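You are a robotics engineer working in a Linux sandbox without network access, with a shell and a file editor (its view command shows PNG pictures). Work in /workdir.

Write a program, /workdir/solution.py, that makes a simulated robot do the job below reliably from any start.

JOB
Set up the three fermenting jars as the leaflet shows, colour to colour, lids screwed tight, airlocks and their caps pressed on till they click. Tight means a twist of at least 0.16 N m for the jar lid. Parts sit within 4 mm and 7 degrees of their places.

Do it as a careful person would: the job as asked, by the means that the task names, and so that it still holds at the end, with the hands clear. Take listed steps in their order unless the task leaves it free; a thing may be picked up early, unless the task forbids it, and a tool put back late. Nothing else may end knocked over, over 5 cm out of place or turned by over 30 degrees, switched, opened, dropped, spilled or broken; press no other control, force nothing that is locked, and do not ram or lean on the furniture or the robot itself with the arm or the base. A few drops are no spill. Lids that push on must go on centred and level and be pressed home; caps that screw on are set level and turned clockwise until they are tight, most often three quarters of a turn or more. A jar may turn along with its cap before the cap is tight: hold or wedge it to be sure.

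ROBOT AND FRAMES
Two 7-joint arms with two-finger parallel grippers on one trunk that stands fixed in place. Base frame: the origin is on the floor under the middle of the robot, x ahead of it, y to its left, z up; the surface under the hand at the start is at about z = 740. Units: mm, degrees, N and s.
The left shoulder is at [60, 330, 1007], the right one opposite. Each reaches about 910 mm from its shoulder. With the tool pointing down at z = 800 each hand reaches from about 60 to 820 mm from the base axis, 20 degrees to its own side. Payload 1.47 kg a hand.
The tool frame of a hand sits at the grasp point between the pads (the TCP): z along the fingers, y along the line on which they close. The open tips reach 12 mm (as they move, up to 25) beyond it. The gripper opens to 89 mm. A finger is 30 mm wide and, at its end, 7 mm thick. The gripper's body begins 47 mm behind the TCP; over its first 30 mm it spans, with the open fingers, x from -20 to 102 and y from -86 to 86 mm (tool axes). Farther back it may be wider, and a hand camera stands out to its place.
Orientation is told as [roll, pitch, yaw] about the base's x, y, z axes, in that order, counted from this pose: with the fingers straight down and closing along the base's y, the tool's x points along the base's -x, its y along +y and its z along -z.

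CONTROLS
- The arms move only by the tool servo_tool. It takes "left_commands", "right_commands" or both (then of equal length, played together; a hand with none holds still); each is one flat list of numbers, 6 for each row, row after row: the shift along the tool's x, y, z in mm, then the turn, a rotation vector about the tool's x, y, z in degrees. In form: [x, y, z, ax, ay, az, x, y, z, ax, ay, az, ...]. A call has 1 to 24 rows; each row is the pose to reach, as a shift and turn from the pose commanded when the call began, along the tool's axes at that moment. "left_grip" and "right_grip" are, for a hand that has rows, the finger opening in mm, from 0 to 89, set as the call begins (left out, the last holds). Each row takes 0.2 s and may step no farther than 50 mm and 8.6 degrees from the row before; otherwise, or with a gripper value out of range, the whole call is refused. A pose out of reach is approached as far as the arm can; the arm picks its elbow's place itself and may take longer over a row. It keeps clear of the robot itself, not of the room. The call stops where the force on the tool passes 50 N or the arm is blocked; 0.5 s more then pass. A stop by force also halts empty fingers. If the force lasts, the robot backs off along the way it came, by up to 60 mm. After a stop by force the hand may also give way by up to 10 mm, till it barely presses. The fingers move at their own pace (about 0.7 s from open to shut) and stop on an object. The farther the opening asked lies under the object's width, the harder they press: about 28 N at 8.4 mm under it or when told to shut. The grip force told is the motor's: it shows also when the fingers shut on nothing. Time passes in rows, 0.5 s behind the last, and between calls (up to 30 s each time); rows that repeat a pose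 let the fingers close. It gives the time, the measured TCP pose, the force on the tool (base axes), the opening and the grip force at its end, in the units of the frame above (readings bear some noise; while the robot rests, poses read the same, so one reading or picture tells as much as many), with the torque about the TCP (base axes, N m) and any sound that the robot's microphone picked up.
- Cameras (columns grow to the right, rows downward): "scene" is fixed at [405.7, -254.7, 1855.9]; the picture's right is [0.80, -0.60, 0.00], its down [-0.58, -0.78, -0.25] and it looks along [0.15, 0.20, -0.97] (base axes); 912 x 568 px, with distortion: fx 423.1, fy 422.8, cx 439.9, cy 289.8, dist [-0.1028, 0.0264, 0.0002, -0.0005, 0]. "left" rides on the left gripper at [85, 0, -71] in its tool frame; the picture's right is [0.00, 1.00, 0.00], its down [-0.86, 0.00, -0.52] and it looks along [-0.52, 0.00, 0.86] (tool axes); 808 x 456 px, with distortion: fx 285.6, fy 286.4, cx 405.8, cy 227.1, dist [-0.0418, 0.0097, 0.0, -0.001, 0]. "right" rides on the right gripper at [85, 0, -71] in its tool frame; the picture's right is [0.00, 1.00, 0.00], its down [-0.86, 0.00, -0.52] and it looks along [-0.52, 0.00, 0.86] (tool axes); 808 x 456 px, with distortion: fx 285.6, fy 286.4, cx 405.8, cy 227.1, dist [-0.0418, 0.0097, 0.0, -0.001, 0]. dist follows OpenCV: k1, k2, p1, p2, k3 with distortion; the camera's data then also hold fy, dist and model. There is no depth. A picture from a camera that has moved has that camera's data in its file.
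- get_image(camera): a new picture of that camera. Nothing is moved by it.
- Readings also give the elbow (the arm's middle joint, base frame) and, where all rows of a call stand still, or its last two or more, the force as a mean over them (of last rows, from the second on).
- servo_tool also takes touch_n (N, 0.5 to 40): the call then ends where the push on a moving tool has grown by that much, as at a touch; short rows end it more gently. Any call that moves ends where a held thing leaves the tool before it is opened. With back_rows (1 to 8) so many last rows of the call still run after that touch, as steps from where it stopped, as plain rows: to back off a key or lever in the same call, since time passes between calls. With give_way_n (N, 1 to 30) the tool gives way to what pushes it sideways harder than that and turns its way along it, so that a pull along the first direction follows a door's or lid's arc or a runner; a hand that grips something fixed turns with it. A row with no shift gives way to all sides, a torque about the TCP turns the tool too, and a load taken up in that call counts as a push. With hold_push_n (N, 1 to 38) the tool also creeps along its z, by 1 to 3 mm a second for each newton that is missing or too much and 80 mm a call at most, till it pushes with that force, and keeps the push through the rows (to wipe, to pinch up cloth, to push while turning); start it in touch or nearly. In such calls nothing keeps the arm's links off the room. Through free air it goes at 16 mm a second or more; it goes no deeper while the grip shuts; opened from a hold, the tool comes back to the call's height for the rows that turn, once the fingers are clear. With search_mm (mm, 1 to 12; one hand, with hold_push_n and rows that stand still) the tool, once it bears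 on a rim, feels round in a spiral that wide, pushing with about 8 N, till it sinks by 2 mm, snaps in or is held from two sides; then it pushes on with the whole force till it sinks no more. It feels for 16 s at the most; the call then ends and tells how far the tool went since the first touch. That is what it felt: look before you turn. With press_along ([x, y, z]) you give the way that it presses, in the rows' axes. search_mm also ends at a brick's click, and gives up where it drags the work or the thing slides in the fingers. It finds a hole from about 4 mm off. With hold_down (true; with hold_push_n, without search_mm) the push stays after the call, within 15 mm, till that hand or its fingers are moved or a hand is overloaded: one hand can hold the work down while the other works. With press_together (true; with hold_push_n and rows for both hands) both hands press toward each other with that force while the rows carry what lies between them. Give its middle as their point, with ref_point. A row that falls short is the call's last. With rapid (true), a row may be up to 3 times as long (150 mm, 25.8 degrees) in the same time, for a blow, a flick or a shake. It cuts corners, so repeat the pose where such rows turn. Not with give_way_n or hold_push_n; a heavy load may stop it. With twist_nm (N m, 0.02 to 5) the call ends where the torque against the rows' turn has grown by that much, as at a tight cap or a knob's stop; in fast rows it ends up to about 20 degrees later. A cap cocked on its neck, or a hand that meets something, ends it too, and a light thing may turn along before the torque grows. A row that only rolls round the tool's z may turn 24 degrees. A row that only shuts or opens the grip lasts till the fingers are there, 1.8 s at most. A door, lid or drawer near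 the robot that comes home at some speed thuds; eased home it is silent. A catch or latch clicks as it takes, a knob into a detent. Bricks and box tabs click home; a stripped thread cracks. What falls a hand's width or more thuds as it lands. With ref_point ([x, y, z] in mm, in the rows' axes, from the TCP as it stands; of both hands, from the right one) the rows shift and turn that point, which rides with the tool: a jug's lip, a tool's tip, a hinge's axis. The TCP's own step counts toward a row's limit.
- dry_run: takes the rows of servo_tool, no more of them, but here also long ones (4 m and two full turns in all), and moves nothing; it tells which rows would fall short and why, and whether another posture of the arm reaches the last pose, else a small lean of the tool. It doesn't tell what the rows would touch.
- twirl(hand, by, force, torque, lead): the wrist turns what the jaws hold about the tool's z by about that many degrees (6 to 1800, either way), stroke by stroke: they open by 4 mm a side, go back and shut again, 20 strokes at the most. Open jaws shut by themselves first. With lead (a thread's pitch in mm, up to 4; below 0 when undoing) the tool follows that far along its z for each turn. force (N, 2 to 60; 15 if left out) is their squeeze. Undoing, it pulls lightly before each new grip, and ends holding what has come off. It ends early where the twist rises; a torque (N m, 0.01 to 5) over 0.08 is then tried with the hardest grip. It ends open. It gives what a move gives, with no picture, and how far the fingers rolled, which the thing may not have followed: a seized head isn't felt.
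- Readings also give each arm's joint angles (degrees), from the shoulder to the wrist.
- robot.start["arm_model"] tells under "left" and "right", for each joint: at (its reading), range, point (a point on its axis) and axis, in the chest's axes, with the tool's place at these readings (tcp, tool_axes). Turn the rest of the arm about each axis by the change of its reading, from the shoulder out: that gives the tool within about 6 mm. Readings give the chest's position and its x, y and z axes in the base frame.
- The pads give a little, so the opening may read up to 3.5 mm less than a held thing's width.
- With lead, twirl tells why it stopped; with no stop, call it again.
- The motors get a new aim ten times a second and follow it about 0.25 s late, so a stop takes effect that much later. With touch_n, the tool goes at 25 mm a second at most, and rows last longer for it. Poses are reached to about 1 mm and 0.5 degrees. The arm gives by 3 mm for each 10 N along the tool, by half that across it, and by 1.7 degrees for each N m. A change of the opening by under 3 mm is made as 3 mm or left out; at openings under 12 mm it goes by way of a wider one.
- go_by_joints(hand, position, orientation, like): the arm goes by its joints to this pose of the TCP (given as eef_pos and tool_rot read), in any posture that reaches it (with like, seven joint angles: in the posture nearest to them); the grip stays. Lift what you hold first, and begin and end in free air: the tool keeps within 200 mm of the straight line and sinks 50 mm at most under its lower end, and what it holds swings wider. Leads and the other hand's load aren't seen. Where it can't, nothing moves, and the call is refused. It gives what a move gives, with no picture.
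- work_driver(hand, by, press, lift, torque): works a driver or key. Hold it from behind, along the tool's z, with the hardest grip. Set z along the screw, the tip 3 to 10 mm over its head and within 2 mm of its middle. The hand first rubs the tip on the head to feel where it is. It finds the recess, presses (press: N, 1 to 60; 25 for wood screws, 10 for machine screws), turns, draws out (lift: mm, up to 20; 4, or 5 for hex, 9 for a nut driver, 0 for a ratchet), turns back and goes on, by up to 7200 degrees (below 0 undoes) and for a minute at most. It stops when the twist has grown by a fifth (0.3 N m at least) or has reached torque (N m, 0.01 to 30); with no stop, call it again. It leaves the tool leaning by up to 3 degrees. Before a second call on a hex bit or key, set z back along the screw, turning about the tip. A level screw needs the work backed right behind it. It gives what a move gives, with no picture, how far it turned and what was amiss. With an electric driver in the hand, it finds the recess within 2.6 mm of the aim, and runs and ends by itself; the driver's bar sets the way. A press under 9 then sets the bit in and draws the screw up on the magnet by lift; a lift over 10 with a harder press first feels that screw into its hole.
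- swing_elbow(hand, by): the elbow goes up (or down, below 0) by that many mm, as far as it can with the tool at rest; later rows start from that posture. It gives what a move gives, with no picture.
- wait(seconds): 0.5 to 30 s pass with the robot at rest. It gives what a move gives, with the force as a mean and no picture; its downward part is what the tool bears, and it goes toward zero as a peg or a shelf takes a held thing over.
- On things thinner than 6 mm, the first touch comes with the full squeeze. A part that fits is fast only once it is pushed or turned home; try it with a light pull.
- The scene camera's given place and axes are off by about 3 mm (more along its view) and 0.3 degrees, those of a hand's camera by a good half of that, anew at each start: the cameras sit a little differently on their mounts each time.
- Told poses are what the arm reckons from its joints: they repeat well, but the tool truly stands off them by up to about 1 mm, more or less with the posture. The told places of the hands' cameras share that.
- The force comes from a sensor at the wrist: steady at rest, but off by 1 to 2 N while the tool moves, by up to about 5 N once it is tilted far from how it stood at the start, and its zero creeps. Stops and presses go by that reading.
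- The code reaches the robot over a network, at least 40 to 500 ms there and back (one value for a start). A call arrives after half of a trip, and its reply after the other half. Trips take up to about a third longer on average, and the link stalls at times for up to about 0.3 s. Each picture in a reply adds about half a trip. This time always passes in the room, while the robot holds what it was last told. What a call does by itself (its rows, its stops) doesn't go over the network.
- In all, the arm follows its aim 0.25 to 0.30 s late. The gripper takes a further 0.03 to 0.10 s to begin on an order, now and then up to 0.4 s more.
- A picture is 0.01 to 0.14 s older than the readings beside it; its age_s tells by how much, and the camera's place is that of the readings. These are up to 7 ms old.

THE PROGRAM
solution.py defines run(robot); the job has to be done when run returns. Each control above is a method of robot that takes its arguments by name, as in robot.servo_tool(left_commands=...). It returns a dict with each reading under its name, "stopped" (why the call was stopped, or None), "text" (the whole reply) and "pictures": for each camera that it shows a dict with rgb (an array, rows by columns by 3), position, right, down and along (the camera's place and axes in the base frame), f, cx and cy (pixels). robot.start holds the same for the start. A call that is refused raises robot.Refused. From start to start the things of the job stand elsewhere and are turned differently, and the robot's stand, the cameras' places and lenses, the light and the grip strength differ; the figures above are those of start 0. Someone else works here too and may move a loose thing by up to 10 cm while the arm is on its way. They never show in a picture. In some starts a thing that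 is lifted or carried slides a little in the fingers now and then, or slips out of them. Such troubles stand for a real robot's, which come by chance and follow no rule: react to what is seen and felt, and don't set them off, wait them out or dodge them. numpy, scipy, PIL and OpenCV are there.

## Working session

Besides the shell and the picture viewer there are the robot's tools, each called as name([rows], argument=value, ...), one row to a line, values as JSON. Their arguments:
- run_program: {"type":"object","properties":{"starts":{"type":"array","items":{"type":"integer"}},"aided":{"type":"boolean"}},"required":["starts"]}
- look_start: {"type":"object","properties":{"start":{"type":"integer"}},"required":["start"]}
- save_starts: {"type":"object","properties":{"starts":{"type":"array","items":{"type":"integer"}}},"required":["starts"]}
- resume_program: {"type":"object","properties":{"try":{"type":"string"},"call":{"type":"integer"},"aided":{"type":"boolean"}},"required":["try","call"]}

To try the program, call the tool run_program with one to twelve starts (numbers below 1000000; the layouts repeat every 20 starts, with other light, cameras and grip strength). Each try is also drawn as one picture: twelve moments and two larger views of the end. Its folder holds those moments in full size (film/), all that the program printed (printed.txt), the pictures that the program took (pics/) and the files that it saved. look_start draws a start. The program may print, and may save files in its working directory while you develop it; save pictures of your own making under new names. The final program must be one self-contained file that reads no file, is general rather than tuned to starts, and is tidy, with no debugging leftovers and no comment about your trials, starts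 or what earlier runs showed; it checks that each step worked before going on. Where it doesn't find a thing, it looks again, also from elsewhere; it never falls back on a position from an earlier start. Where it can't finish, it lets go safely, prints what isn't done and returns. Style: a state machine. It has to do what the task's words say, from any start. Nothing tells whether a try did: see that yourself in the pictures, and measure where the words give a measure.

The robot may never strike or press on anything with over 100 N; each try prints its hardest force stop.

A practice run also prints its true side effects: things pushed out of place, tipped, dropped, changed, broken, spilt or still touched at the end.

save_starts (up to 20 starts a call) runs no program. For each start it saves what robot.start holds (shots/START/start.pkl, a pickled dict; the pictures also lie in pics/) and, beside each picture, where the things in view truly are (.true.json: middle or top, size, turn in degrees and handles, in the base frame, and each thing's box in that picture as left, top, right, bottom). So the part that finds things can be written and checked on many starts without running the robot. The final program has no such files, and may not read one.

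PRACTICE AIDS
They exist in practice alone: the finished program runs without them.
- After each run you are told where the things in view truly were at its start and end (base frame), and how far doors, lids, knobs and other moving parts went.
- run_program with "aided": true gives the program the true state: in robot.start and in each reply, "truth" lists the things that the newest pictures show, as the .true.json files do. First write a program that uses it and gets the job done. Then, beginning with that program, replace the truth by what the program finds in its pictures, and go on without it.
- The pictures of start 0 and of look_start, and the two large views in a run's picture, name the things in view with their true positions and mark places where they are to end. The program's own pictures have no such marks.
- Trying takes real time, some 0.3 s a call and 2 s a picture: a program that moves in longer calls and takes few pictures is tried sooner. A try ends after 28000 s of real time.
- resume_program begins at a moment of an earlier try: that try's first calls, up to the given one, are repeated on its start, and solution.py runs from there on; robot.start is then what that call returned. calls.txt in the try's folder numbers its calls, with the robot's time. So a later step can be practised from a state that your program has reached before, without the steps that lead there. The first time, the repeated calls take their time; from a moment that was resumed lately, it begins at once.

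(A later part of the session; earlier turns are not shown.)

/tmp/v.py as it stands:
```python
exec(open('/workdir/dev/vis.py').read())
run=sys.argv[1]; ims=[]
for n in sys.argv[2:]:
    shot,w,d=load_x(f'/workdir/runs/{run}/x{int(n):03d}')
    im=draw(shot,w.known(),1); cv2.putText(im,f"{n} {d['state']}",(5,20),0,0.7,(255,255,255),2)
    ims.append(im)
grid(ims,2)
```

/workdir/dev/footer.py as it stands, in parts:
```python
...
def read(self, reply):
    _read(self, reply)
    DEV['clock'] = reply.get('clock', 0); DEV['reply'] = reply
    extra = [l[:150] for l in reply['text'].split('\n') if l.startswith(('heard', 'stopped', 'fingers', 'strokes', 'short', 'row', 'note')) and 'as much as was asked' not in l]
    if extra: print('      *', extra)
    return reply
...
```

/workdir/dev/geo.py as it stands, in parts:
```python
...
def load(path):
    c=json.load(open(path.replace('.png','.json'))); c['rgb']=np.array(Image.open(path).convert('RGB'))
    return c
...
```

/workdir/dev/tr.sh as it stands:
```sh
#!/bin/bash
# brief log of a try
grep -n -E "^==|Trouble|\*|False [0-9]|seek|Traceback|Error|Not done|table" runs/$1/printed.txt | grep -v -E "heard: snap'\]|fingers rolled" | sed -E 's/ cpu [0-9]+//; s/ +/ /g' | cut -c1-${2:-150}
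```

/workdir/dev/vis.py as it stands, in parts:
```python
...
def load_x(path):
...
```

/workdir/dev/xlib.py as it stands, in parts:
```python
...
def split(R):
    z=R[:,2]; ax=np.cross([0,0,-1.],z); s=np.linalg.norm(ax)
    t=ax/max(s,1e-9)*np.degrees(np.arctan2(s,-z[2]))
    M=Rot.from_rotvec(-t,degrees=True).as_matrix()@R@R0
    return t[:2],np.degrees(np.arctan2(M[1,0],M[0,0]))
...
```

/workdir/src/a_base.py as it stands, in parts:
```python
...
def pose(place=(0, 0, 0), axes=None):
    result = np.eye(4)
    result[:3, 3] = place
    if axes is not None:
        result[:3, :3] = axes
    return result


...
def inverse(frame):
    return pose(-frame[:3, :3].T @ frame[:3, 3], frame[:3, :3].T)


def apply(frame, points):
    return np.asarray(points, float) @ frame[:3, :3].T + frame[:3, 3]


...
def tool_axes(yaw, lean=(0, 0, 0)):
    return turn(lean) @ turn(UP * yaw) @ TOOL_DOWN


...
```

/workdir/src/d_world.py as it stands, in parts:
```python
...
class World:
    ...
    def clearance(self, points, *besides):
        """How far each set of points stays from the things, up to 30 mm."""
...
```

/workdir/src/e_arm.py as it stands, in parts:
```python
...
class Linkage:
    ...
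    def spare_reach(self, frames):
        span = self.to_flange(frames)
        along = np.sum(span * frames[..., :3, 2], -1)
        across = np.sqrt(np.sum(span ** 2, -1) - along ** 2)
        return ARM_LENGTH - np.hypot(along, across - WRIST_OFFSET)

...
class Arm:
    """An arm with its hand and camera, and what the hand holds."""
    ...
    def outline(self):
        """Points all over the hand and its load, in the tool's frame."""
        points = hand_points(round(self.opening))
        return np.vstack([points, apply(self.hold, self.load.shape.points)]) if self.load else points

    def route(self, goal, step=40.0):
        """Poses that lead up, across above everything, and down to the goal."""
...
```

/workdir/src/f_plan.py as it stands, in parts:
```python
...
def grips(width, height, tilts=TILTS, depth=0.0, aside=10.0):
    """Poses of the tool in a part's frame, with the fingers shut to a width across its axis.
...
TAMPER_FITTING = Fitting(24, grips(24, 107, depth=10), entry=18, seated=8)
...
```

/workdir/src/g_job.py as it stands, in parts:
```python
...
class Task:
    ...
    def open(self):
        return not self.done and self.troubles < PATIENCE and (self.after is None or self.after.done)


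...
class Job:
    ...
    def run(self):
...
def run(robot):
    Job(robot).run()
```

View /tmp/s.png

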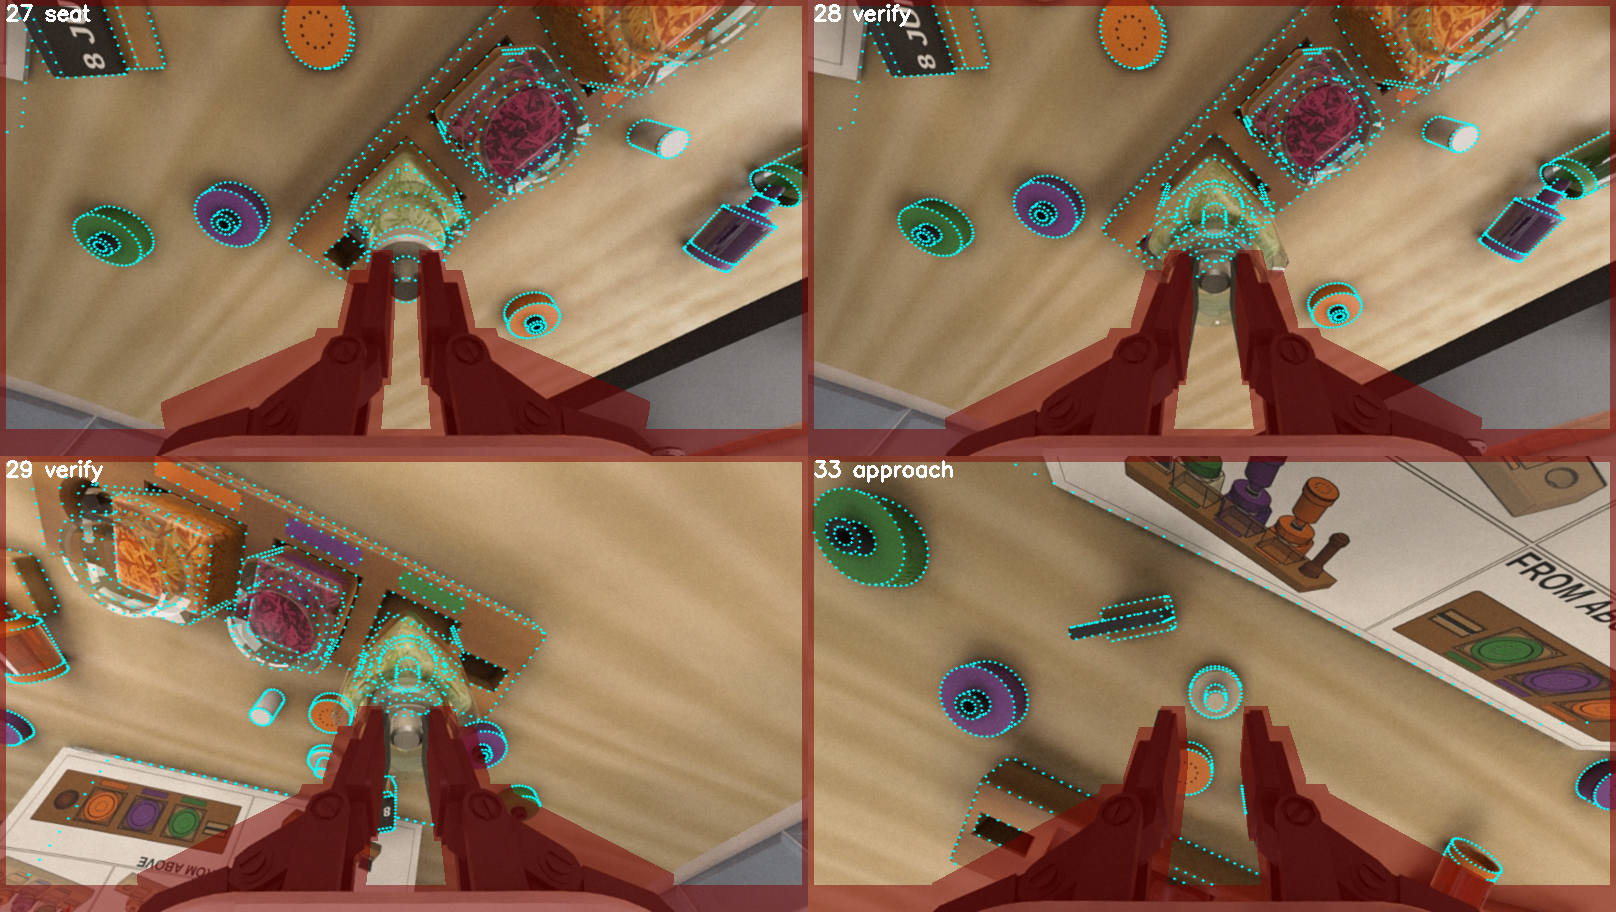

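```bash
cd /workdir; for s in 5 7 8; do echo "#### $s"; dev/tr.sh 013_start$s 170 | grep -v "seek .* -$" | grep -v "Not done" | grep -B1 -E "Trouble|\*|False" | head -42; done
```

```text
#### 5
9:== 120 cabbage jar at [667.7 86.6 778. ] -> stand: right grip 1 cost 0.6 leans [15, 15] psi [30, -27]
17:Trouble: the cabbage jar did not go in
--
59:== 262 weight at [465.9 95.7 752.6] -> beetroot jar: right grip 0 cost 0.3 leans [0, 0] psi [-1, -2]
69: x32 sits weight False 0.00
70: x35 sits weight False 0.00
71: x36 measure weight False 0.00 moved [0. 0. 0.] [0. 0. 0.]
72:Trouble: the weight does not sit in its place
74:== 312 weight at [418.7 212. 752.6] -> beetroot jar: right grip 0 cost 0.6 leans [0, 0] psi [3, -2]
75: x37 measure weight False 0.00 moved [0. 0. 0.] [0. 0. 0.] true-est [-22.7 30. 0.4]
76: seek weight [396. 242.] 0.31
77:Trouble: the weight, or something beside it, has been moved
79:== 321 weight at [395.6 242.1 752.6] -> beetroot jar: right grip 0 cost 0.6 leans [0, 0] psi [0, -2]
80:Trouble: the right arm did not get there (None)
81:Trouble: the right arm did not get there (None)
83:== 332 weight at [395.6 242.1 752.6] -> carrot jar: right grip 0 cost 0.6 leans [0, 0] psi [0, 6]
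84: * ['stopped in row 5 (right hand): the force on the tool passed its limit at 185 N (the readings are from after the stop); the commanded pose is now the m']
85:Trouble: the right arm did not get there (stopped in row 5 (right hand): the force on the tool passed its limit at 185 N (the readings are from after the stop); the co
87:== 339 weight at [395.6 242.1 752.6] -> carrot jar: right grip 0 cost 0.6 leans [0, 0] psi [0, 6]
88:Trouble: the right arm did not get there (None)
89: * ['stopped in row 3 (right hand): the held thing left the tool; the commanded pose is now the measured one']
90:Trouble: the right arm did not get there (stopped in row 3 (right hand): the held thing left the tool; the commanded pose is now the measured one)
92:== 351 weight at [395.6 242.1 752.6] -> carrot jar: right grip 0 cost 0.6 leans [0, 0] psi [0, 6]
93:Trouble: the right arm did not get there (None)
94:Trouble: the right arm did not get there (None)
96:== 364 weight at [395.6 242.1 752.6] -> beetroot jar: right grip 0 cost 0.6 leans [0, 0] psi [0, -2]
97:Trouble: the right arm did not get there (None)
98:Trouble: the right arm did not get there (None)
100:== 377 weight at [395.6 242.1 752.6] -> beetroot jar: right grip 0 cost 0.6 leans [0, 0] psi [0, -2]
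101: * ['heard: thud']
108: x39 measure beetroot jar False 0.04 moved [0. 0. 0.] [0. 0. 0.]
111: x40 sits weight False 0.00
112: x43 sits weight False 0.00
113: x44 measure weight False 0.00 moved [0. 0. 0.] [0. 0. 0.]
114:Trouble: the weight does not sit in its place
120:== 449 weight at [279.1 64.3 752.6] -> beetroot jar: right grip 0 cost 0.2 leans [0, 0] psi [-1, -2]
122: x48 measure orange airlock False 0.19 moved [0. 0. 0.] [0. 0. 0.]
129: x49 measure beetroot jar False 0.02 moved [0. 0. 0.] [0. 0. 0.]
132: x50 sits weight False 0.00
133: x53 sits weight False 0.00
134: x54 measure weight False 0.00 moved [0. 0. 0.] [0. 0. 0.]
135:Trouble: the weight does not sit in its place
#### 7
8:== 121 cabbage jar at [538.7 433.6 778. ] -> stand: left grip 0 cost 0.0 leans [0, 0] psi [0, 30]
9: x17 measure cabbage jar False 0.00 moved [0. 0. 0.] [0. 0. 0.]
10: seek cabbage jar [477. 438.] 0.33
11:Trouble: the cabbage jar, or something beside it, has been moved
--
46:== 226 weight at [368.2 215.2 752.6] -> cabbage jar: left grip 0 cost 0.0 leans [0, 0] psi [5, 16]
56: x29 sits weight False 0.00
57: x32 sits weight False 0.00
58: x33 measure weight False 0.00 moved [0. 0. 0.] [0. 0. 0.]
59:Trouble: the weight does not sit in its place
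61:== 281 weight at [646.3 -95.8 752.6] -> cabbage jar: right grip 0 cost 0.1 leans [0, 0] psi [-22, 18]
70: x35 measure cabbage jar False 0.00 moved [0. 0. 0.] [0. 0. 0.]
73: x36 sits weight False 0.00
74: x39 sits weight False 0.00
75: x40 measure weight False 0.00 moved [0. 0. 0.] [0. 0. 0.]
76:Trouble: the weight does not sit in its place
78:== 340 weight at [755.2 302.3 752.6] -> cabbage jar: left grip 0 cost 0.1 leans [0, 0] psi [2, 15]
81:Trouble: the left arm did not get there (None)
82:Trouble: the left arm did not get there (None)
84:== 366 weight at [755.2 302.3 752.6] -> beetroot jar: left grip 0 cost 0.3 leans [0, 0] psi [2, 22]
85:Trouble: the left arm did not get there (None)
86: * ['stopped in row 3 (left hand): the held thing left the tool; the commanded pose is now the measured one']
87:Trouble: the left arm did not get there (stopped in row 3 (left hand): the held thing left the tool; the commanded pose is now the measured one)
89:== 380 weight at [755.2 302.3 752.6] -> beetroot jar: left grip 0 cost 0.3 leans [0, 0] psi [2, 22]
91: x41 measure green lid False 0.00 moved [0. 0. 0.] [0. 0. 0.]
92: seek green lid [747. 459.] 0.56
102: x43 sits weight False 0.00
103: x46 sits weight False 0.00
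104: x47 measure weight False 0.00 moved [0. 0. 0.] [0. 0. 0.]
105:Trouble: the weight does not sit in its place
111:== 455 weight at [641.4 438.8 752.6] -> beetroot jar: left grip 0 cost 0.2 leans [0, 0] psi [4, 20]
112:Trouble: the left arm did not get there (None)
113:Trouble: the left arm did not get there (None)
115:== 478 weight at [641.4 438.8 752.6] -> carrot jar: left grip 0 cost 0.4 leans [0, 0] psi [4, -18]
116: * ['stopped in row 5 (left hand): the force on the tool passed its limit at 62 N (the readings are from after the stop); the commanded pose is now the mea']
117:Trouble: the left arm did not get there (stopped in row 5 (left hand): the force on the tool passed its limit at 62 N (the readings are from after the stop); the comm
119:== 486 weight at [641.4 438.8 752.6] -> carrot jar: left grip 0 cost 0.4 leans [0, 0] psi [4, -18]
120: * ['stopped in row 4 (left hand): the force on the tool passed its limit at 50 N (the readings are from after the stop); the commanded pose is now the mea']
121:Trouble: the left arm did not get there (stopped in row 4 (left hand): the force on the tool passed its limit at 50 N (the readings are from after the stop); the comm
123:== 493 weight at [641.4 438.8 752.6] -> carrot jar: left grip 0 cost 0.4 leans [0, 0] psi [4, -18]
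124: * ['stopped in row 4 (left hand): the force on the tool passed its limit at 55 N (the readings are from after the stop); the commanded pose is now the mea']
125:Trouble: the left arm did not get there (stopped in row 4 (left hand): the force on the tool passed its limit at 55 N (the readings are from after the stop); the comm
#### 8
45:== 224 weight at [469.1 196.8 752.6] -> cabbage jar: left grip 0 cost 0.0 leans [0, 0] psi [3, 15]
55: x28 sits weight False 0.00
56: x31 sits weight False 0.00
57: x32 measure weight False 0.00 moved [0. 0. 0.] [0. 0. 0.]
58:Trouble: the weight does not sit in its place
60:== 277 weight at [539.3 277. 752.6] -> cabbage jar: left grip 0 cost 0.0 leans [0, 0] psi [6, 13]
61:Trouble: the left arm did not get there (None)
62:Trouble: the left arm did not get there (None)
64:== 291 weight at [539.3 277. 752.6] -> cabbage jar: left grip 0 cost 0.0 leans [0, 0] psi [6, 13]
65:Trouble: the left arm did not get there (None)
66: * ['stopped in row 2 (left hand): the held thing left the tool; the commanded pose is now the measured one']
67:Trouble: the left arm did not get there (stopped in row 2 (left hand): the held thing left the tool; the commanded pose is now the measured one)
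--
99:== 436 weight at [638.9 147. 752.6] -> cabbage jar: left grip 0 cost 0.0 leans [0, 0] psi [3, 14]
103:Trouble: something is in the way of taking the weight
105:== 453 weight at [637.5 146.8 752.6] -> cabbage jar: left grip 0 cost 0.0 leans [0, 0] psi [3, 14]
109:Trouble: something is in the way of taking the weight
111:== 466 weight at [636.6 144.8 752.6] -> cabbage jar: left grip 0 cost 0.0 leans [0, 0] psi [3, 14]
115:Trouble: something is in the way of taking the weight
117:== 478 weight at [636.3 144.4 752.6] -> cabbage jar: left grip 0 cost 0.0 leans [0, 0] psi [3, 14]
121:Trouble: something is in the way of taking the weight
123:== 490 weight at [636.6 144.9 752.6] -> cabbage jar: left grip 0 cost 0.0 leans [0, 0] psi [3, 14]
127:Trouble: something is in the way of taking the weight
--
146:== 580 orange lid at [721.9 138.1 751.3] -> carrot jar: left grip 0 cost 0.6 leans [0, 0] psi [-29, -20]
153: x62 measure stand False 0.12 moved [0. 0. 0.] [0. 0. 0.] true-est [1.5 1.6 0.1]
156:Trouble: the orange lid did not go in
160: x63 measure stand False 0.17 moved [0. 0. 0.] [0. 0. 0.] true-est [1.5 1.6 0.1]
163:Trouble: the orange lid did not go in
167: x64 measure stand False 0.13 moved [0. 0. 0.] [0. 0. 0.] true-est [1.5 1.6 0.1]
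170:Trouble: the orange lid did not go in
174: x65 measure stand False 0.15 moved [0. 0. 0.] [0. 0. 0.] true-est [1.5 1.6 0.1]
177:Trouble: the orange lid did not go in
181: x66 measure stand False 0.13 moved [0. 0. 0.] [0. 0. 0.] true-est [1.5 1.6 0.1]
185: x67 measure stand False 0.17 moved [0. 0. 0.] [0. 0. 0.] true-est [1.5 1.6 0.1]
191: x68 measure stand False 0.19 moved [0. 0. 0.] [0. 0. 0.] true-est [1.5 1.6 0.1]
194:== 693 purple airlock at [ 573.2 -291.2 757. ] -> purple lid: left grip 0 cost 4.2 leans [45, 45] psi [65, 77]
203: x70 measure stand False 0.14 moved [0. 0. 0.] [0. 0. 0.] true-est [1.5 1.6 0.1]
211:== 729 orange airlock at [ 349.5 -320.9 757. ] -> orange lid: right grip 0 cost 3.2 leans [45, 45] psi [143, -54]
218: x73 measure stand False 0.15 moved [0. 0. 0.] [0. 0. 0.] true-est [2.2 1.5 0.1]
227:== 780 bell at [ 638.6 -392.5 755.1] -> purple airlock: right grip 0 cost 0.0 leans [0, 0] psi [6, -5]
234: x76 measure stand False 0.20 moved [0. 0. 0.] [0. 0. 0.] true-est [2.5 1.1 0.1]
```

```bash
cd /workdir; sed -n '72,101p' runs/013_start5/printed.txt | sed -E 's/ +/ /g' | cut -c1-200; echo; sed -n '58,70p' runs/013_start8/printed.txt | sed -E 's/ +/ /g' | cut -c1-200; for s in 4 6; do echo "#### $s"; dev/tr.sh 013_start$s 170 | grep -v "seek .* -$" | grep -v "Not done" | grep -B1 -E "Trouble|\*|False" | head -32; done
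```

```text
Trouble: the weight does not sit in its place
 312 recover r [ 584.6 -192.9 961.4] yaw -45 lean 0 o 22.7 j [-7, 15, 24, 100, -7, 66, -115]
== 312 cpu 67 weight at [418.7 212. 752.6] -> beetroot jar: right grip 0 cost 0.6 leans [0, 0] psi [3, -2]
 x37 measure weight False 0.00 moved [0. 0. 0.] [0. 0. 0.] true-est [-22.7 30. 0.4]
 seek weight [396. 242.] 0.31
Trouble: the weight, or something beside it, has been moved
 321 recover r [418. 211.7 909.1] yaw -120 lean 0 o 28.0 j [44, 41, 20, 71, -14, 71, 4]
== 321 cpu 67 weight at [395.6 242.1 752.6] -> beetroot jar: right grip 0 cost 0.6 leans [0, 0] psi [0, -2]
Trouble: the right arm did not get there (None)
Trouble: the right arm did not get there (None)
 332 recover r [396.4 243. 974.2] yaw -120 lean 0 o 28.0 j [50, 44, 20, 53, -14, 84, 5]
== 332 cpu 67 weight at [395.6 242.1 752.6] -> carrot jar: right grip 0 cost 0.6 leans [0, 0] psi [0, 6]
 * ['stopped in row 5 (right hand): the force on the tool passed its limit at 185 N (the readings are from after the stop); the commanded pose is now the m']
Trouble: the right arm did not get there (stopped in row 5 (right hand): the force on the tool passed its limit at 185 N (the readings are from after the stop); the commanded pose is now the measured 
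 339 recover r [395.5 242.8 923.3] yaw -120 lean 0 o 28.0 j [48, 44, 19, 63, -14, 75, 6]
== 339 cpu 67 weight at [395.6 242.1 752.6] -> carrot jar: right grip 0 cost 0.6 leans [0, 0] psi [0, 6]
Trouble: the right arm did not get there (None)
 * ['stopped in row 3 (right hand): the held thing left the tool; the commanded pose is now the measured one']
Trouble: the right arm did not get there (stopped in row 3 (right hand): the held thing left the tool; the commanded pose is now the measured one)
 351 recover r [394.4 242.3 947.3] yaw -120 lean 0 o 25.6 j [49, 44, 19, 59, -13, 79, 6]
== 351 cpu 67 weight at [395.6 242.1 752.6] -> carrot jar: right grip 0 cost 0.6 leans [0, 0] psi [0, 6]
Trouble: the right arm did not get there (None)
Trouble: the right arm did not get there (None)
 364 recover r [395.8 243.2 975.4] yaw -120 lean 0 o 27.5 j [50, 44, 19, 53, -13, 84, 5]
== 364 cpu 67 weight at [395.6 242.1 752.6] -> beetroot jar: right grip 0 cost 0.6 leans [0, 0] psi [0, -2]
Trouble: the right arm did not get there (None)
Trouble: the right arm did not get there (None)
 377 recover r [395.4 242.9 974.8] yaw -120 lean 0 o 32.3 j [50, 45, 18, 53, -13, 85, 5]
== 377 cpu 68 weight at [395.6 242.1 752.6] -> beetroot jar: right grip 0 cost 0.6 leans [0, 0] psi [0, -2]
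 * ['heard: thud']

Trouble: the weight does not sit in its place
 277 recover l [544.3 7.7 959.6] yaw -93 lean 0 o 22.8 j [41, 22, -9, 89, 4, 69, 118]
== 277 cpu 75 weight at [539.3 277. 752.6] -> cabbage jar: left grip 0 cost 0.0 leans [0, 0] psi [6, 13]
Trouble: the left arm did not get there (None)
Trouble: the left arm did not get there (None)
 291 recover l [540.5 276.7 976.3] yaw 180 lean 0 o 27.6 j [15, 2, -9, 113, 0, 65, 6]
== 291 cpu 75 weight at [539.3 277. 752.6] -> cabbage jar: left grip 0 cost 0.0 leans [0, 0] psi [6, 13]
Trouble: the left arm did not get there (None)
 * ['stopped in row 2 (left hand): the held thing left the tool; the commanded pose is now the measured one']
Trouble: the left arm did not get there (stopped in row 2 (left hand): the held thing left the tool; the commanded pose is now the measured one)
 303 recover l [539.1 277.1 928.7] yaw -180 lean 0 o 24.3 j [14, 5, -8, 118, 1, 58, 6]
== 303 cpu 76 weight at [539.3 277. 752.6] -> beetroot jar: left grip 0 cost 0.2 leans [0, 0] psi [6, 21]
 x33 measure weight True 0.48 moved [-0.8 0.5 -0. ] [-0. 0. 0.] true-est [ 0.5 0.6 -0.6]
#### 4
112:== 391 green lid at [449.1 376.9 751.3] -> cabbage jar: left grip 0 cost 0.1 leans [0, 0] psi [-7, 12]
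119: x44 measure cabbage jar False 0.20 moved [0. 0. 0.] [0. 0. 0.] true-est [-1.2 0.1 0. ]
121:Trouble: the green lid did not go in
135:== 468 orange airlock at [ 457.4 -138.9 757. ] -> orange lid: right grip 1 cost 3.3 leans [30, 60] psi [-95, -86]
138: x48 measure bell False 0.07 moved [0. 0. 0.] [0. 0. 0.] true-est [-0.1 -2.2 -0.1]
139: seek bell [ 587. -225.] 0.33
146: x49 measure stand False 0.07 moved [0. 0. 0.] [0. 0. 0.] true-est [-0.3 -1.4 0.1]
--
243:== 720 purple cap at [ 779.7 -521.5 745.7] -> purple airlock: right grip 1 cost 0.6 leans [15, 15] psi [0, -23]
250: x71 measure purple airlock False 0.08 moved [0. 0. 0.] [0. 0. 0.]
--
289:== 840 tamper at [ 623.8 -289.7 798.5] -> stand: right grip 0 cost 0.7 leans [0, 0] psi [-4, -29]
294:Trouble: the right arm did not get there (None)
295:Trouble: the right arm did not get there (None)
297:Trouble: the right arm did not get there (None)
298:Trouble: the right arm did not get there (None)
304:Trouble: the tamper did not go in
305:Trouble: the right arm did not get there (None)
311: x84 sits tamper False 0.03
312: x87 sits tamper False 0.01
313: x88 measure tamper False 0.06 moved [0. 0. 0.] [0. 0. 0.]
314:Trouble: the tamper does not sit in its place
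#### 6
36:== 181 carrot jar at [469.4 8.7 778. ] -> stand: right grip 0 cost 0.0 leans [0, 0] psi [30, -51]
38: x23 measure bell False 0.17 moved [0. 0. 0.] [0. 0. 0.] true-est [ 0.2 1.5 -0.2]
--
88:== 318 green lid at [627.3 310. 751.3] -> cabbage jar: left grip 0 cost 0.7 leans [0, 0] psi [2, -3]
97:Trouble: the green lid did not go in
111:== 428 purple lid at [637.5 110.3 751.3] -> beetroot jar: left grip 0 cost 0.5 leans [0, 0] psi [6, -1]
115:Trouble: the fingers missed the purple lid
117:== 449 purple lid at [637.6 112.5 751.3] -> beetroot jar: left grip 0 cost 0.5 leans [0, 0] psi [6, -1]
118: x41 measure purple lid False 0.00 moved [0. 0. 0.] [0. 0. 0.]
119: seek purple lid [586. 77.] 0.60
120:Trouble: the purple lid, or something beside it, has been moved
122:== 457 purple lid at [586.2 77.4 751.3] -> beetroot jar: right grip 0 cost 0.3 leans [0, 0] psi [7, -14]
131:Trouble: the purple lid did not go in
145:== 547 orange lid at [380.7 242.2 751.3] -> carrot jar: left grip 0 cost 0.4 leans [0, 0] psi [0, 2]
154:Trouble: the orange lid did not go in
168:== 635 green airlock at [ 442.1 -420.9 757. ] -> green lid: right grip 0 cost 2.9 leans [45, 45] psi [106, -52]
169: x52 measure green airlock False 0.07 moved [0. 0. 0.] [0. 0. 0.] true-est [-2.1 -2.1 -0. ] tilt 90
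--
269:== 932 green cap at [ 620.9 -317.7 745.8] -> green airlock: right grip 0 cost 0.1 leans [0, 0] psi [-1, 6]
276: x75 measure green airlock False 0.10 moved [0. 0. 0.] [0. 0. 0.] true-est [ 0.6 0.7 -0.1]
286:== 972 purple cap at [ 827.6 -429.4 745.8] -> purple airlock: right grip 1 cost 1.3 leans [15, 15] psi [-25, 1]
293: x79 measure purple airlock False 0.08 moved [0. 0. 0.] [0. 0. 0.]
--
320:== 1054 slate at [ 718.2 -209.5 769.9] -> stand: right grip 2 cost 0.8 leans [15, 15] psi [-117, -31]
325: * ['heard: thud', 'stopped in row 12 (right hand): the held thing left the tool; the commanded pose is now the measured one']
326:Trouble: the right arm did not get there (stopped in row 12 (right hand): the held thing left the tool; the commanded pose is now the measured one)
--
334:== 1156 slate at [239.3 74.9 769.9] -> stand: right grip 2 cost 1.0 leans [15, 15] psi [21, -31]
335: x100 measure slate False 0.00 moved [0. 0. 0.] [0. 0. 0.]
337:Trouble: the slate is gone
```

```bash
cd /workdir; sed -n '289,316p' runs/013_start4/printed.txt | sed -E 's/ +/ /g' | cut -c1-200; ls runs/013_start4/film; sed -n '395,425p' runs/013_start4/calls.txt | tr '\n' ';'; OMP_NUM_THREADS=1 python3 /tmp/v.py 013_start4 81 82 83 84; cat dev/plan_test.py
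```

```text
== 840 cpu 90 tamper at [ 623.8 -289.7 798.5] -> stand: right grip 0 cost 0.7 leans [0, 0] psi [-4, -29]
 x81 measure tamper True 0.49 moved [-0.1 -0.3 0. ] [ 0. -0. 0.] true-est [0.2 1. 0.5]
 850 approach r [ 623.2 -289.5 926.8] yaw 180 lean 0 o 37.8 j [4, 20, 1, 98, 0, 62, 5]
 lower 5 from [ 0.1 -0.5 39.9] to [0.2 0. 0.8] touch False F [ 0.9 -0.1 0.5] M [0.03, 0.13, 0.0] o 37.8
 856 grasp r [ 624. -289.9 863.1] yaw 180 lean 0 o 23.7 j [3, 24, 1, 102, 0, 53, 4]
Trouble: the right arm did not get there (None)
Trouble: the right arm did not get there (None)
 868 recover r [648.6 35.2 955. ] yaw -177 lean 0 o 23.0 j [30, 57, 6, 32, -5, 90, 30]
Trouble: the right arm did not get there (None)
Trouble: the right arm did not get there (None)
 876 recover r [649.1 34.8 953.9] yaw -176 lean 0 o 22.7 j [30, 58, 5, 30, -5, 91, 29]
 879 carry r [658.5 40.4 904.7] yaw -177 lean 0 o 22.7 j [30, 60, 5, 36, -4, 84, 30]
 x82 in hand tamper [ 3.2 -0. -0.2 -0. 4. 0. ] score 0.10
 x82 measure stand True 0.48 moved [-1.4 -2. 0. ] [ 0. -0. 0.1] true-est [0.1 0.6 0.1]
 lower 5 from [ 0.2 1.2 32.3] to [-1.7 0.2 30.8] touch False part-goal [ 2.5 0.5 26.2] F [ 0.5 -0.1 -0.2] M [0.03, 0.06, -0.01] o 22.7
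Trouble: the tamper did not go in
Trouble: the right arm did not get there (None)
 888 recover r [643.5 31.4 950.2] yaw -177 lean 2 o 22.7 j [30, 58, 3, 32, -2, 92, 29]
 895 carry r [656.2 38.9 903.7] yaw -27 lean 4 o 22.7 j [24, 54, 19, 48, -19, 78, -114]
 x83 in hand tamper [ 3.5 0. -0.3 -0. 3.8 0. ] score 0.15
 lower 5 from [-0.7 -0.2 28.1] to [ 0.2 0. -0.2] touch False part-goal [-0.6 0.1 -4.9] F [ 0. -0.5 0.1] M [0.08, 0.01, 0.0] o 22.7
 901 seat r [655. 41.5 869.1] yaw -27 lean 8 o 22.7 j [25, 52, 18, 58, -22, 69, -110]
 x84 sits tamper False 0.03
 x87 sits tamper False 0.01
 x88 measure tamper False 0.06 moved [0. 0. 0.] [0. 0. 0.]
Trouble: the tamper does not sit in its place
 930 recover r [ 632.4 24.9 1007.6] yaw -28 lean 0 o 32.0 j [26, 54, 21, 31, -16, 97, -115]
 seek tamper -
00_0s.png
01_38s.png
02_69s.png
03_105s.png
04_153s.png
05_195s.png
06_276s.png
07_409s.png
08_608s.png
09_834s.png
10_926s.png
11_1062s.png
395 906.2 s servo_tool;396 906.5 s get_image;397 912.0 s servo_tool;398 915.4 s servo_tool;399 915.6 s get_image;400 920.1 s servo_tool;401 920.3 s get_image;402 924.8 s servo_tool;403 925.1 s get_image;404 925.6 s get_image;405 927.2 s wait;406 928.3 s servo_tool;407 930.3 s servo_tool;408 935.5 s servo_tool;409 936.8 s servo_tool;410 938.5 s servo_tool;411 944.1 s servo_tool;412 944.3 s get_image;413 948.8 s servo_tool;414 949.0 s get_image;415 953.7 s servo_tool;416 954.0 s get_image;417 956.2 s servo_tool;418 961.4 s servo_tool;419 963.2 s servo_tool;420 963.4 s get_image;421 966.1 s servo_tool;422 966.3 s get_image;423 971.7 s servo_tool;424 973.5 s servo_tool;425 973.7 s get_image;exec(open('/workdir/dev/vis.py').read())
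for f in ('e_arm','f_plan'): exec(compile(open(f'/workdir/src/{f}.py').read(),f,'exec'))
class R: pass
def build(s):
    r=R(); r.start=pickle.load(open(f'/workdir/shots/{s}/start.pkl','rb')); w=World()
    if s<10:
        for t,p in zip(w.things,pickle.load(open(f'/tmp/w{s}.pkl','rb'))[0]): t.pose=p
    w.table=np.array([(226,1062),(-760,520.)])
    return w,[Arm(r,'left',w),Arm(r,'right',w)]
def test(s):
    w,arms=build(s); pl=Planner(w,arms)
    order=sorted(range(3),key=lambda i:-apply(w.stand.pose,(POCKETS[COLOURS[i]],0,0))[0])
    steps=[(w.jars,None,12,JAR_FITTING),(w.weights,w.jars,47.5,WEIGHT_FITTING),(w.lids,w.jars,63.5,LID_FITTING),(w.cups,w.lids,13.5,CUP_FITTING),(w.bells,w.cups,30,BELL_FITTING),(w.caps,w.cups,63,CAP_FITTING)]
    T=[(p[i],w.stand if u is None else u[i],(POCKETS[COLOURS[i]] if u is None else 0,0,z),f) for p,u,z,f in steps for i in order]
    T+=[(w.slate,w.stand,(SLOT,0,10),SLATE_FITTING),(w.tamper,w.stand,(HOLE,0,10),TAMPER_FITTING)]
    out=[]
    for part,sup,off,f in T:
        if part.pose is None: out.append('?'+part.name); part.pose=sup.pose@pose(off); continue
        for k in range(3):
            t0=time.time(); goal=sup.pose@pose(off); c,spot=pl.plan(part,f,goal,sup)
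            if c is None: out.append(f'!!NONE {part.name} {part.middle.round()}'); break
            out.append(f"{part.name.split()[-1][:4]}{'>' if spot is not None else ''}:{c.arm.side[0]}{angle_between(c.frames[1][:3,2],-UP):.0f}/{c.cost:.1f}"+(f"({time.time()-t0:.0f}s)" if time.time()-t0>2 else ''))
            if spot is None: break
            part.pose=spot
        part.pose=goal
    print(s,' '.join(out),flush=True)
if __name__=='__main__':
    for s in map(int,sys.argv[1:]): test(s)
```

View /tmp/s.png

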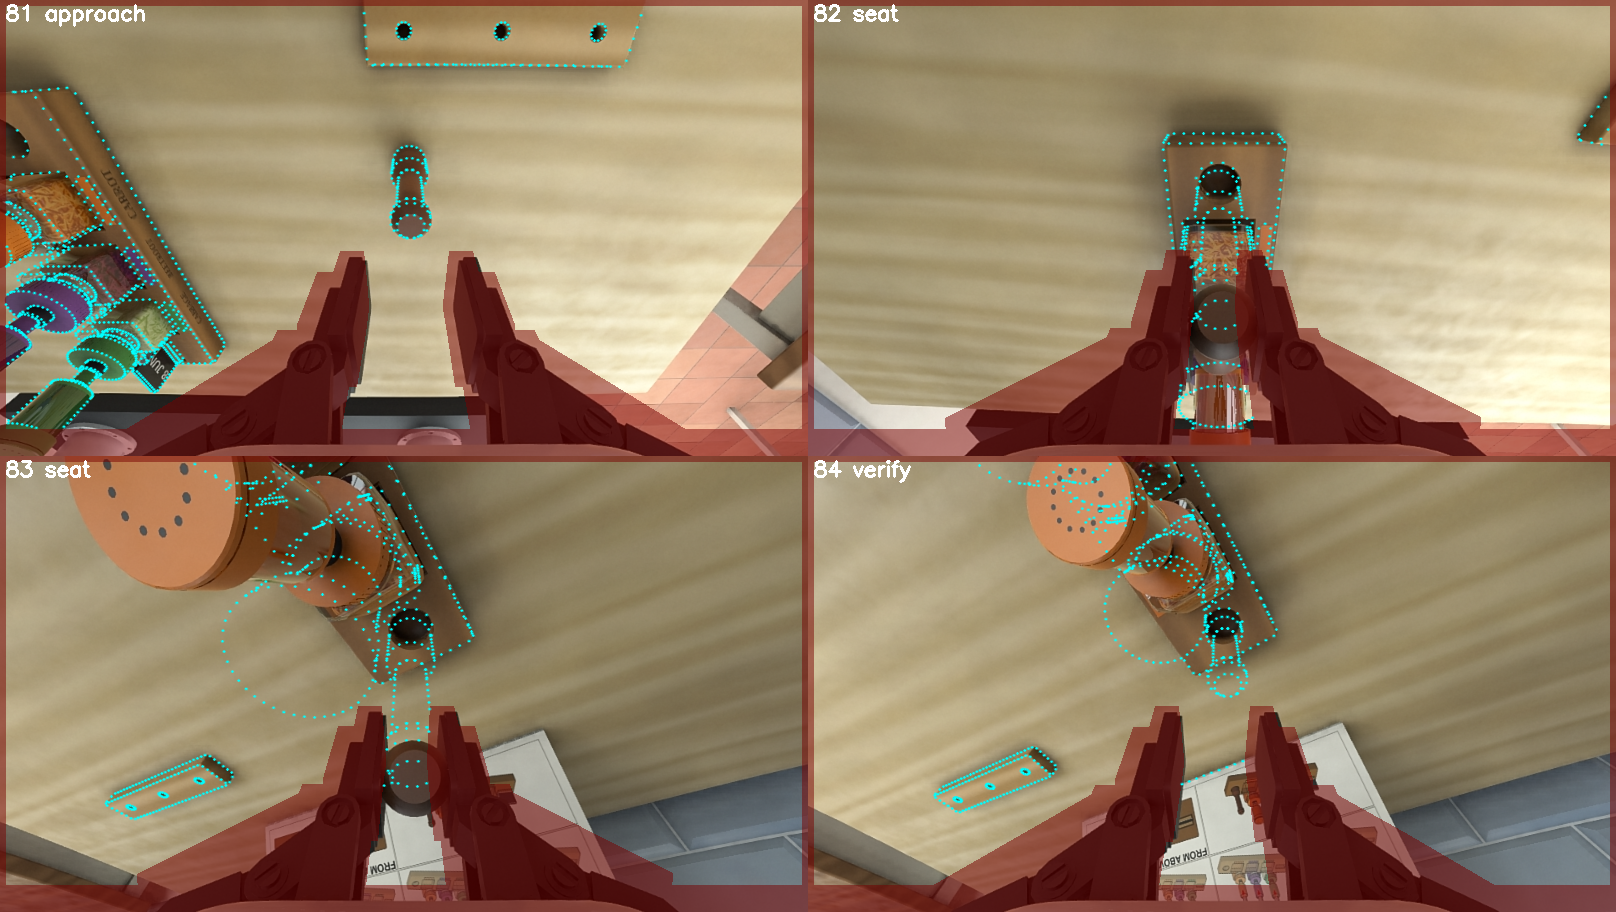

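```bash
cd /workdir; cat > dev/replay.py <<'E'
exec(open('/workdir/dev/vis.py').read())
for f in ('e_arm','f_plan','g_job'): exec(compile(open(f'/workdir/src/{f}.py').read(),f,'exec'))
class R: pass
def rebuild(run,n):
    s=int(run.split('start')[1]); r=R(); r.start=pickle.load(open(f'/workdir/shots/{s%20}/start.pkl','rb'))
    shot,w,d=load_x(f'/workdir/runs/{run}/x{n:03d}')
    arms=[Arm(r,'left',w),Arm(r,'right',w)]; arm=arms[d['side']=='right']
    arm.at=arm.aim=d['at']; arm.opening=d['opening']
    if 'joints' in d: arm.joints=d['joints']
    if d['hold'] is not None: arm.load,arm.hold=d['part'],d['hold']
    return shot,w,d,arms,arm
E
cat > /tmp/a.py <<'E'
exec(open('/workdir/dev/replay.py').read())
shot,w,d,arms,arm=rebuild('013_start4',81)
arm.joints=np.array([3,24,1,102,0,53,4.]); arm.aim=arm.at=pose((624,-289.9,863.1),tool_axes(180)); arm.load=w.tamper; arm.hold=inverse(TAMPER_FITTING.grips[0]); arm.opening=23.7
goal=pose((658.5,40.4,904.7),tool_axes(-177))
for f in arm.route(goal,32): print(f[:3,3],'%.1f'%arm.linkage.spare_reach(f), w.clearance(apply(f,arm.outline())[None],w.tamper))
for p in [(648.6,35.2,955),(649.1,34.8,953.9),(643.5,31.4,950.2),(632.4,24.9,1007.6)]: print(arm.linkage.spare_reach(pose(p,tool_axes(-177))))
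E
OMP_NUM_THREADS=1 python3 /tmp/a.py; sed -n '378,394p' runs/013_start4/calls.txt | tr '\n' ';'
```

```text
[ 624.   -289.9   892.27] 141.4 [30.]
[ 624.   -289.9   921.43] 133.0 [30.]
[ 624.  -289.9  950.6] 123.2 [30.]
[ 624.   -289.9   979.77] 111.9 [30.]
[ 624.   -289.9  1008.93] 99.3 [30.]
[ 624.  -289.9 1038.1] 85.5 [30.]
[ 627.14 -259.87 1038.1 ] 80.3 [30.]
[ 630.27 -229.85 1038.1 ] 73.7 [30.]
[ 633.41 -199.82 1038.1 ] 65.8 [30.]
[ 636.55 -169.79 1038.1 ] 56.7 [30.]
[ 639.68 -139.76 1038.1 ] 46.3 [30.]
[ 642.82 -109.74 1038.1 ] 34.8 [30.]
[ 645.95  -79.71 1038.1 ] 22.2 [30.]
[ 649.09  -49.68 1038.1 ] 8.5 [30.]
[ 645.14  -23.37 1038.1 ] 1.1 [30.]
[ 632.79   -2.53 1038.1 ] 1.8 [22.64]
[ 621.08   17.25 1038.1 ] 1.8 [12.29]
[ 631.29   23.56 1011.42] 1.7 [3.68]
[640.64  29.35 984.74] 1.3 [9.75]
[648.3   34.09 958.06] 1.5 [11.37]
[655.1   38.3  931.38] 1.5 [14.78]
[658.5  40.4 904.7] 4.1 [13.07]
1.6495780358592356
1.7755016671654857
9.132113750426356
1.6903003468198676
378 874.6 s wait;379 876.2 s servo_tool;380 879.1 s servo_tool;381 879.7 s get_image;382 880.9 s servo_tool;383 882.0 s servo_tool;384 883.2 s wait;385 884.8 s servo_tool;386 886.0 s wait;387 887.6 s servo_tool;388 892.9 s servo_tool;389 895.4 s servo_tool;390 895.7 s get_image;391 897.3 s servo_tool;392 901.2 s servo_tool;393 902.6 s servo_tool;394 904.5 s servo_tool;
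```

```bash
cd /workdir; f(){ sed -n "$2" runs/013_start$1/printed.txt | sed -E 's/ +/ /g; s/ j \[.*//' | cut -c1-170; }; f 4 '112,132p'; echo; f 6 '93,116p;128,137p;151,160p'; echo; f 8 '151,160p;181,186p'; echo; f 5 '13,22p'
```

```text
== 391 cpu 80 green lid at [449.1 376.9 751.3] -> cabbage jar: left grip 0 cost 0.1 leans [0, 0] psi [-7, 12]
 x43 measure green lid True 0.60 moved [ 0.3 -0.8 0. ] [-0. -0. 0.1] true-est [ 0.5 -1.1 -0.3]
 394 approach l [448.9 376.8 828.7] yaw -180 lean 0 o 65.6
 lower 5 from [ 0.3 -0.2 40.5] to [-0.2 -0.1 -0.4] touch False F [-0.2 -0.1 0.2] M [0.02, -0.03, 0.0] o 65.6
 401 grasp l [449.5 376.1 764.5] yaw 180 lean 0 o 51.5
 405 carry l [444.1 28.3 866.6] yaw 153 lean 0 o 51.5
 x44 in hand green lid [-0. -0.3 -1.2 -0. -0.1 0. ] score 0.57 true-est [-0.2 -0.5 -0.2]
 x44 measure cabbage jar False 0.20 moved [0. 0. 0.] [0. 0. 0.] true-est [-1.2 0.1 0. ]
 lower 5 from [ 0.2 0.3 21.4] to [-0. -0.1 15.2] touch True part-goal [-0.1 -0.1 10.5] F [-0.4 -0.3 0.1] M [0.05, -0.04, 0.01] o 51.5
Trouble: the green lid did not go in
 412 recover l [446.1 27.6 876. ] yaw 153 lean 0 o 51.5
 414 carry l [445.5 27.2 864.9] yaw 153 lean 0 o 51.5
 x45 in hand green lid [ 0.4 -0.3 -0.1 -0. -5.1 -0. ] score 0.57 true-est [-0.1 -0.6 -0.5] tilt 6
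 x45 measure cabbage jar True 0.21 moved [-0. -0.1 0.1] [ 0. -0. -1.9] true-est [-1.4 0.1 -0.1]
 lower 5 from [-0. 0.1 22.6] to [ 0.1 -0.3 10.6] touch True part-goal [-0.6 0.2 5.9] F [ 0. -0.2 0.1] M [0.07, -0.06, 0.0] o 51.5
 418 seat l [443.2 28.3 845.4] yaw 153 lean 5 o 51.5
 x46 measure green lid True 0.49 moved [-0.7 -0.3 -0.2] [-0. -0. -0.] true-est [-0.5 -0.3 -0.9]
 lower 5 from [-0. 0. 26.2] to [ 0.2 0.1 -0.5] touch False F [-0.1 -0.2 0.5] M [0.03, -0.01, 0.0] o 60.8
 * ['fingers rolled: 456.0', 'strokes: 5', 'stopped: the twist at the wrist rose to the torque asked for']
 turned 456.0
 466 screw l [445.2 27.5 908.3] yaw 101 lean 1 o 65.3

 337 carry l [ 545.4 -171. 863.4] yaw 132 lean 0 o 50.4
 x36 in hand green lid [ 0.3 0.2 -2.3 0. -0.4 0. ] score 0.52 true-est [ 0.5 0.4 -1.1]
 x36 measure cabbage jar True 0.31 moved [0.2 0.3 0.2] [ 0. -0. -0.5] true-est [ 0.1 0.6 -0.2]
 lower 5 from [ 0.2 -0.1 22.8] to [-0.1 0.3 17.4] touch True part-goal [-0.1 0.4 12.7] F [-0.1 0.2 0.4] M [0.07, 0.05, -0.01] o 50.4
Trouble: the green lid did not go in
 344 recover l [ 545.7 -171.5 876.5] yaw 132 lean 0 o 50.4
 346 carry l [ 546.1 -170.7 862.6] yaw 146 lean 0 o 50.4
 x37 in hand green lid [0.3 0.3 0. 0. 0.1 0. ] score 0.50 true-est [-0.4 0.4 -1.3]
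 x37 measure cabbage jar True 0.32 moved [-0.2 -0.1 0.2] [-0. -0. -0.9] true-est [-0.2 0.4 -0.2]
 lower 5 from [-0.5 -0.7 22.7] to [ 0.1 -0.6 11.2] touch True part-goal [-0.6 0. 6.5] F [-0.1 -0.1 0.7] M [0.0, -0.1, 0.0] o 50.4
 368 seat l [ 545.4 -170.7 845.1] yaw 146 lean 0 o 50.4
 x38 measure green lid True 0.49 moved [ 0.6 -0.1 -0.3] [ 0. -0. 0.] true-est [-0.3 0.8 -1.4]
 lower 5 from [ 0.2 0. 25.5] to [-0.1 0. -0.2] touch False F [-0.2 0. 0.3] M [-0.02, -0.02, 0.0] o 60.4
 * ['fingers rolled: 434.0', 'strokes: 5', 'stopped: the twist at the wrist rose to the torque asked for']
 turned 434.0
 426 screw r [ 546.1 -169.7 907.8] yaw 170 lean 1 o 74.8
 x39 sits green lid True 0.55 true-est [-1.4 0.9 0.7]
 428 verify r [ 546.1 -171.1 908.5] yaw 170 lean 0 o 74.8
== 428 cpu 86 purple lid at [637.5 110.3 751.3] -> beetroot jar: left grip 0 cost 0.5 leans [0, 0] psi [6, -1]
 x40 measure purple lid True 0.62 moved [0.1 2.2 0. ] [-0. 0. -0.] true-est [ 0.4 0.5 -0.3]
 436 approach l [638.3 110.4 829.1] yaw 165 lean 0 o 65.6
 lower 5 from [-0.3 0.3 40.3] to [-0.1 -0.3 -0.2] touch False F [ 0.2 0.1 -0.1] M [-0.01, 0.05, -0.02] o 65.6
Trouble: the fingers missed the purple lid
 449 recover l [637.6 112.4 829.4] yaw 166 lean 0 o 60.8
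 x43 in hand purple lid [-0.2 0.2 -0.5 0. 0.1 -0. ] score 0.54 true-est [ 0.7 0.5 -0.2]
 x43 measure beetroot jar True 0.25 moved [-0.5 -0.2 0.1] [-0. -0. 1.2] true-est [-0.9 0.1 -0.1]
 lower 5 from [-0.1 -0.4 22.7] to [-0.2 0.1 16.3] touch True part-goal [-0.2 0.3 11.6] F [-0.1 -0.3 0.4] M [0.02, 0.01, 0.0] o 51.2
Trouble: the purple lid did not go in
 486 recover r [ 473.1 -144.7 876.7] yaw -169 lean 0 o 51.2
 488 carry r [ 473.4 -144.7 865. ] yaw 176 lean 0 o 51.2
 x44 in hand purple lid [ 0.2 0. -0.3 0. -2. 0. ] score 0.52 true-est [ 0.6 -0.1 -0.2] tilt 3
 x44 measure beetroot jar True 0.22 moved [-0.4 -0.4 0.1] [ 0. -0. -1.] true-est [ 0.7 0.1 -0.1]
 lower 5 from [-0.3 0.5 22.5] to [ 0.5 -0.7 10.4] touch True part-goal [-0.2 -0.1 5.7] F [0.2 0. 0.8] M [-0.06, 0.02, 0.0] o 51.2
 494 seat r [ 471.7 -144.9 845.8] yaw 176 lean 2 o 51.2
 x48 in hand orange lid [-0. 0.2 -0.1 0. 0. -0. ] score 0.52
 x48 measure carrot jar True 0.34 moved [0.1 0.3 0.1] [-0. -0. -1.1] true-est [-0.3 1.4 -0.1]
 lower 5 from [ 0.1 -0.3 21.8] to [-0.2 0.5 16.3] touch True part-goal [-0.2 0.5 11.6] F [0.3 0.2 0.1] M [0.02, 0.07, -0.01] o 50.4
Trouble: the orange lid did not go in
 575 recover l [ 401.3 -118.9 877.8] yaw 130 lean 0 o 50.4
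 577 carry l [ 401.3 -119.1 866. ] yaw 129 lean 0 o 50.4
 x49 in hand orange lid [ 0.4 0.1 -0.3 0. -0.3 0. ] score 0.54
 x49 measure carrot jar True 0.35 moved [-0. 0.5 0.1] [-0. -0. 0.6] true-est [-0.3 1.1 -0.1]
 lower 5 from [ 0. -0.2 21.5] to [ 0.4 -0.5 10.5] touch True part-goal [-0.2 0.1 5.8] F [ 0.2 -0.3 0.4] M [0.05, 0.0, -0.02] o 50.4
 582 seat l [ 401.1 -118.4 846.2] yaw 129 lean 0 o 50.4

 596 carry l [ 532.6 -144.2 866. ] yaw 115 lean 0 o 51.1
 x62 in hand orange lid [ 0. -0.1 -0.5 0. 0.2 -0. ] score 0.59
 x62 measure stand False 0.12 moved [0. 0. 0.] [0. 0. 0.] true-est [1.5 1.6 0.1]
 x62 measure carrot jar True 0.26 moved [-0.1 -0. -0.1] [-0. 0. 0.7] true-est [-4.1 0.8 0.1]
 lower 5 from [ 0.8 0.8 21.9] to [-0.3 -0.6 17.2] touch True part-goal [-0.1 -0.5 12.6] F [0.2 0.4 0.1] M [-0.06, 0.07, -0.01] o 51.1
Trouble: the orange lid did not go in
 603 recover l [ 530.9 -144.8 878. ] yaw 115 lean 1 o 51.1
 605 carry l [ 531.1 -144.2 864.4] yaw 115 lean 1 o 51.1
 x63 in hand orange lid [ 0.2 0.2 -0.3 0. -0.1 -0. ] score 0.60
 x63 measure stand False 0.17 moved [0. 0. 0.] [0. 0. 0.] true-est [1.5 1.6 0.1]
 x66 measure stand False 0.13 moved [0. 0. 0.] [0. 0. 0.] true-est [1.5 1.6 0.1]
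 x66 measure carrot jar True 0.25 moved [-0. 0. 0.] [-0. -0. -0.1] true-est [-4.1 0.5 -0. ]
 lower 5 from [ 0.4 0.1 22.6] to [-1. 0.2 10.8] touch True part-goal [-3.2 -0.2 6.1] F [ 0.8 0.2 -0.1] M [-0.12, 0.14, -0.02] o 50.7
 640 seat l [ 528.8 -143.4 845.6] yaw 116 lean 1 o 50.7
 x67 measure stand False 0.17 moved [0. 0. 0.] [0. 0. 0.] true-est [1.5 1.6 0.1]
 x67 measure orange lid True 0.42 moved [-0.7 -0.2 0.1] [-0. 0. -0.]

 138 grasp r [666.6 83.4 797.7] yaw -117 lean 15 o 56.3
 143 carry r [ 586.4 -116.1 840.4] yaw 178 lean 15 o 56.0
 x18 in hand cabbage jar [-0.8 0. 3. 0. -0.1 -0. ] score 0.44 true-est [-0.9 -0.6 1.1] tilt 2
 lower 6 from [-0.5 -1.1 28.3] to [ 0.4 0.5 19. ] touch True part-goal [ 0.5 0.4 14. ] F [-0.1 -0.3 -2.1] M [0.04, 0.01, 0.01] o 56.0
Trouble: the cabbage jar did not go in
 150 recover r [ 584.8 -116.4 851.5] yaw 178 lean 15 o 56.0
 153 carry r [ 585.1 -116.2 842.3] yaw 178 lean 15 o 56.0
 x19 in hand cabbage jar [-0. -0. -0.2 -0. -0.2 -0. ] score 0.43 true-est [-0.6 -0.7 1. ] tilt 2
 lower 6 from [ 0.2 0.2 27.9] to [ 0.3 -0. 5.5] touch True part-goal [-0.4 0.5 0.5] F [ 0.2 -0.4 -1.8] M [0.06, 0.04, 0.01] o 56.0
 159 seat r [ 584.2 -115.8 812.8] yaw 178 lean 15 o 56.0
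```

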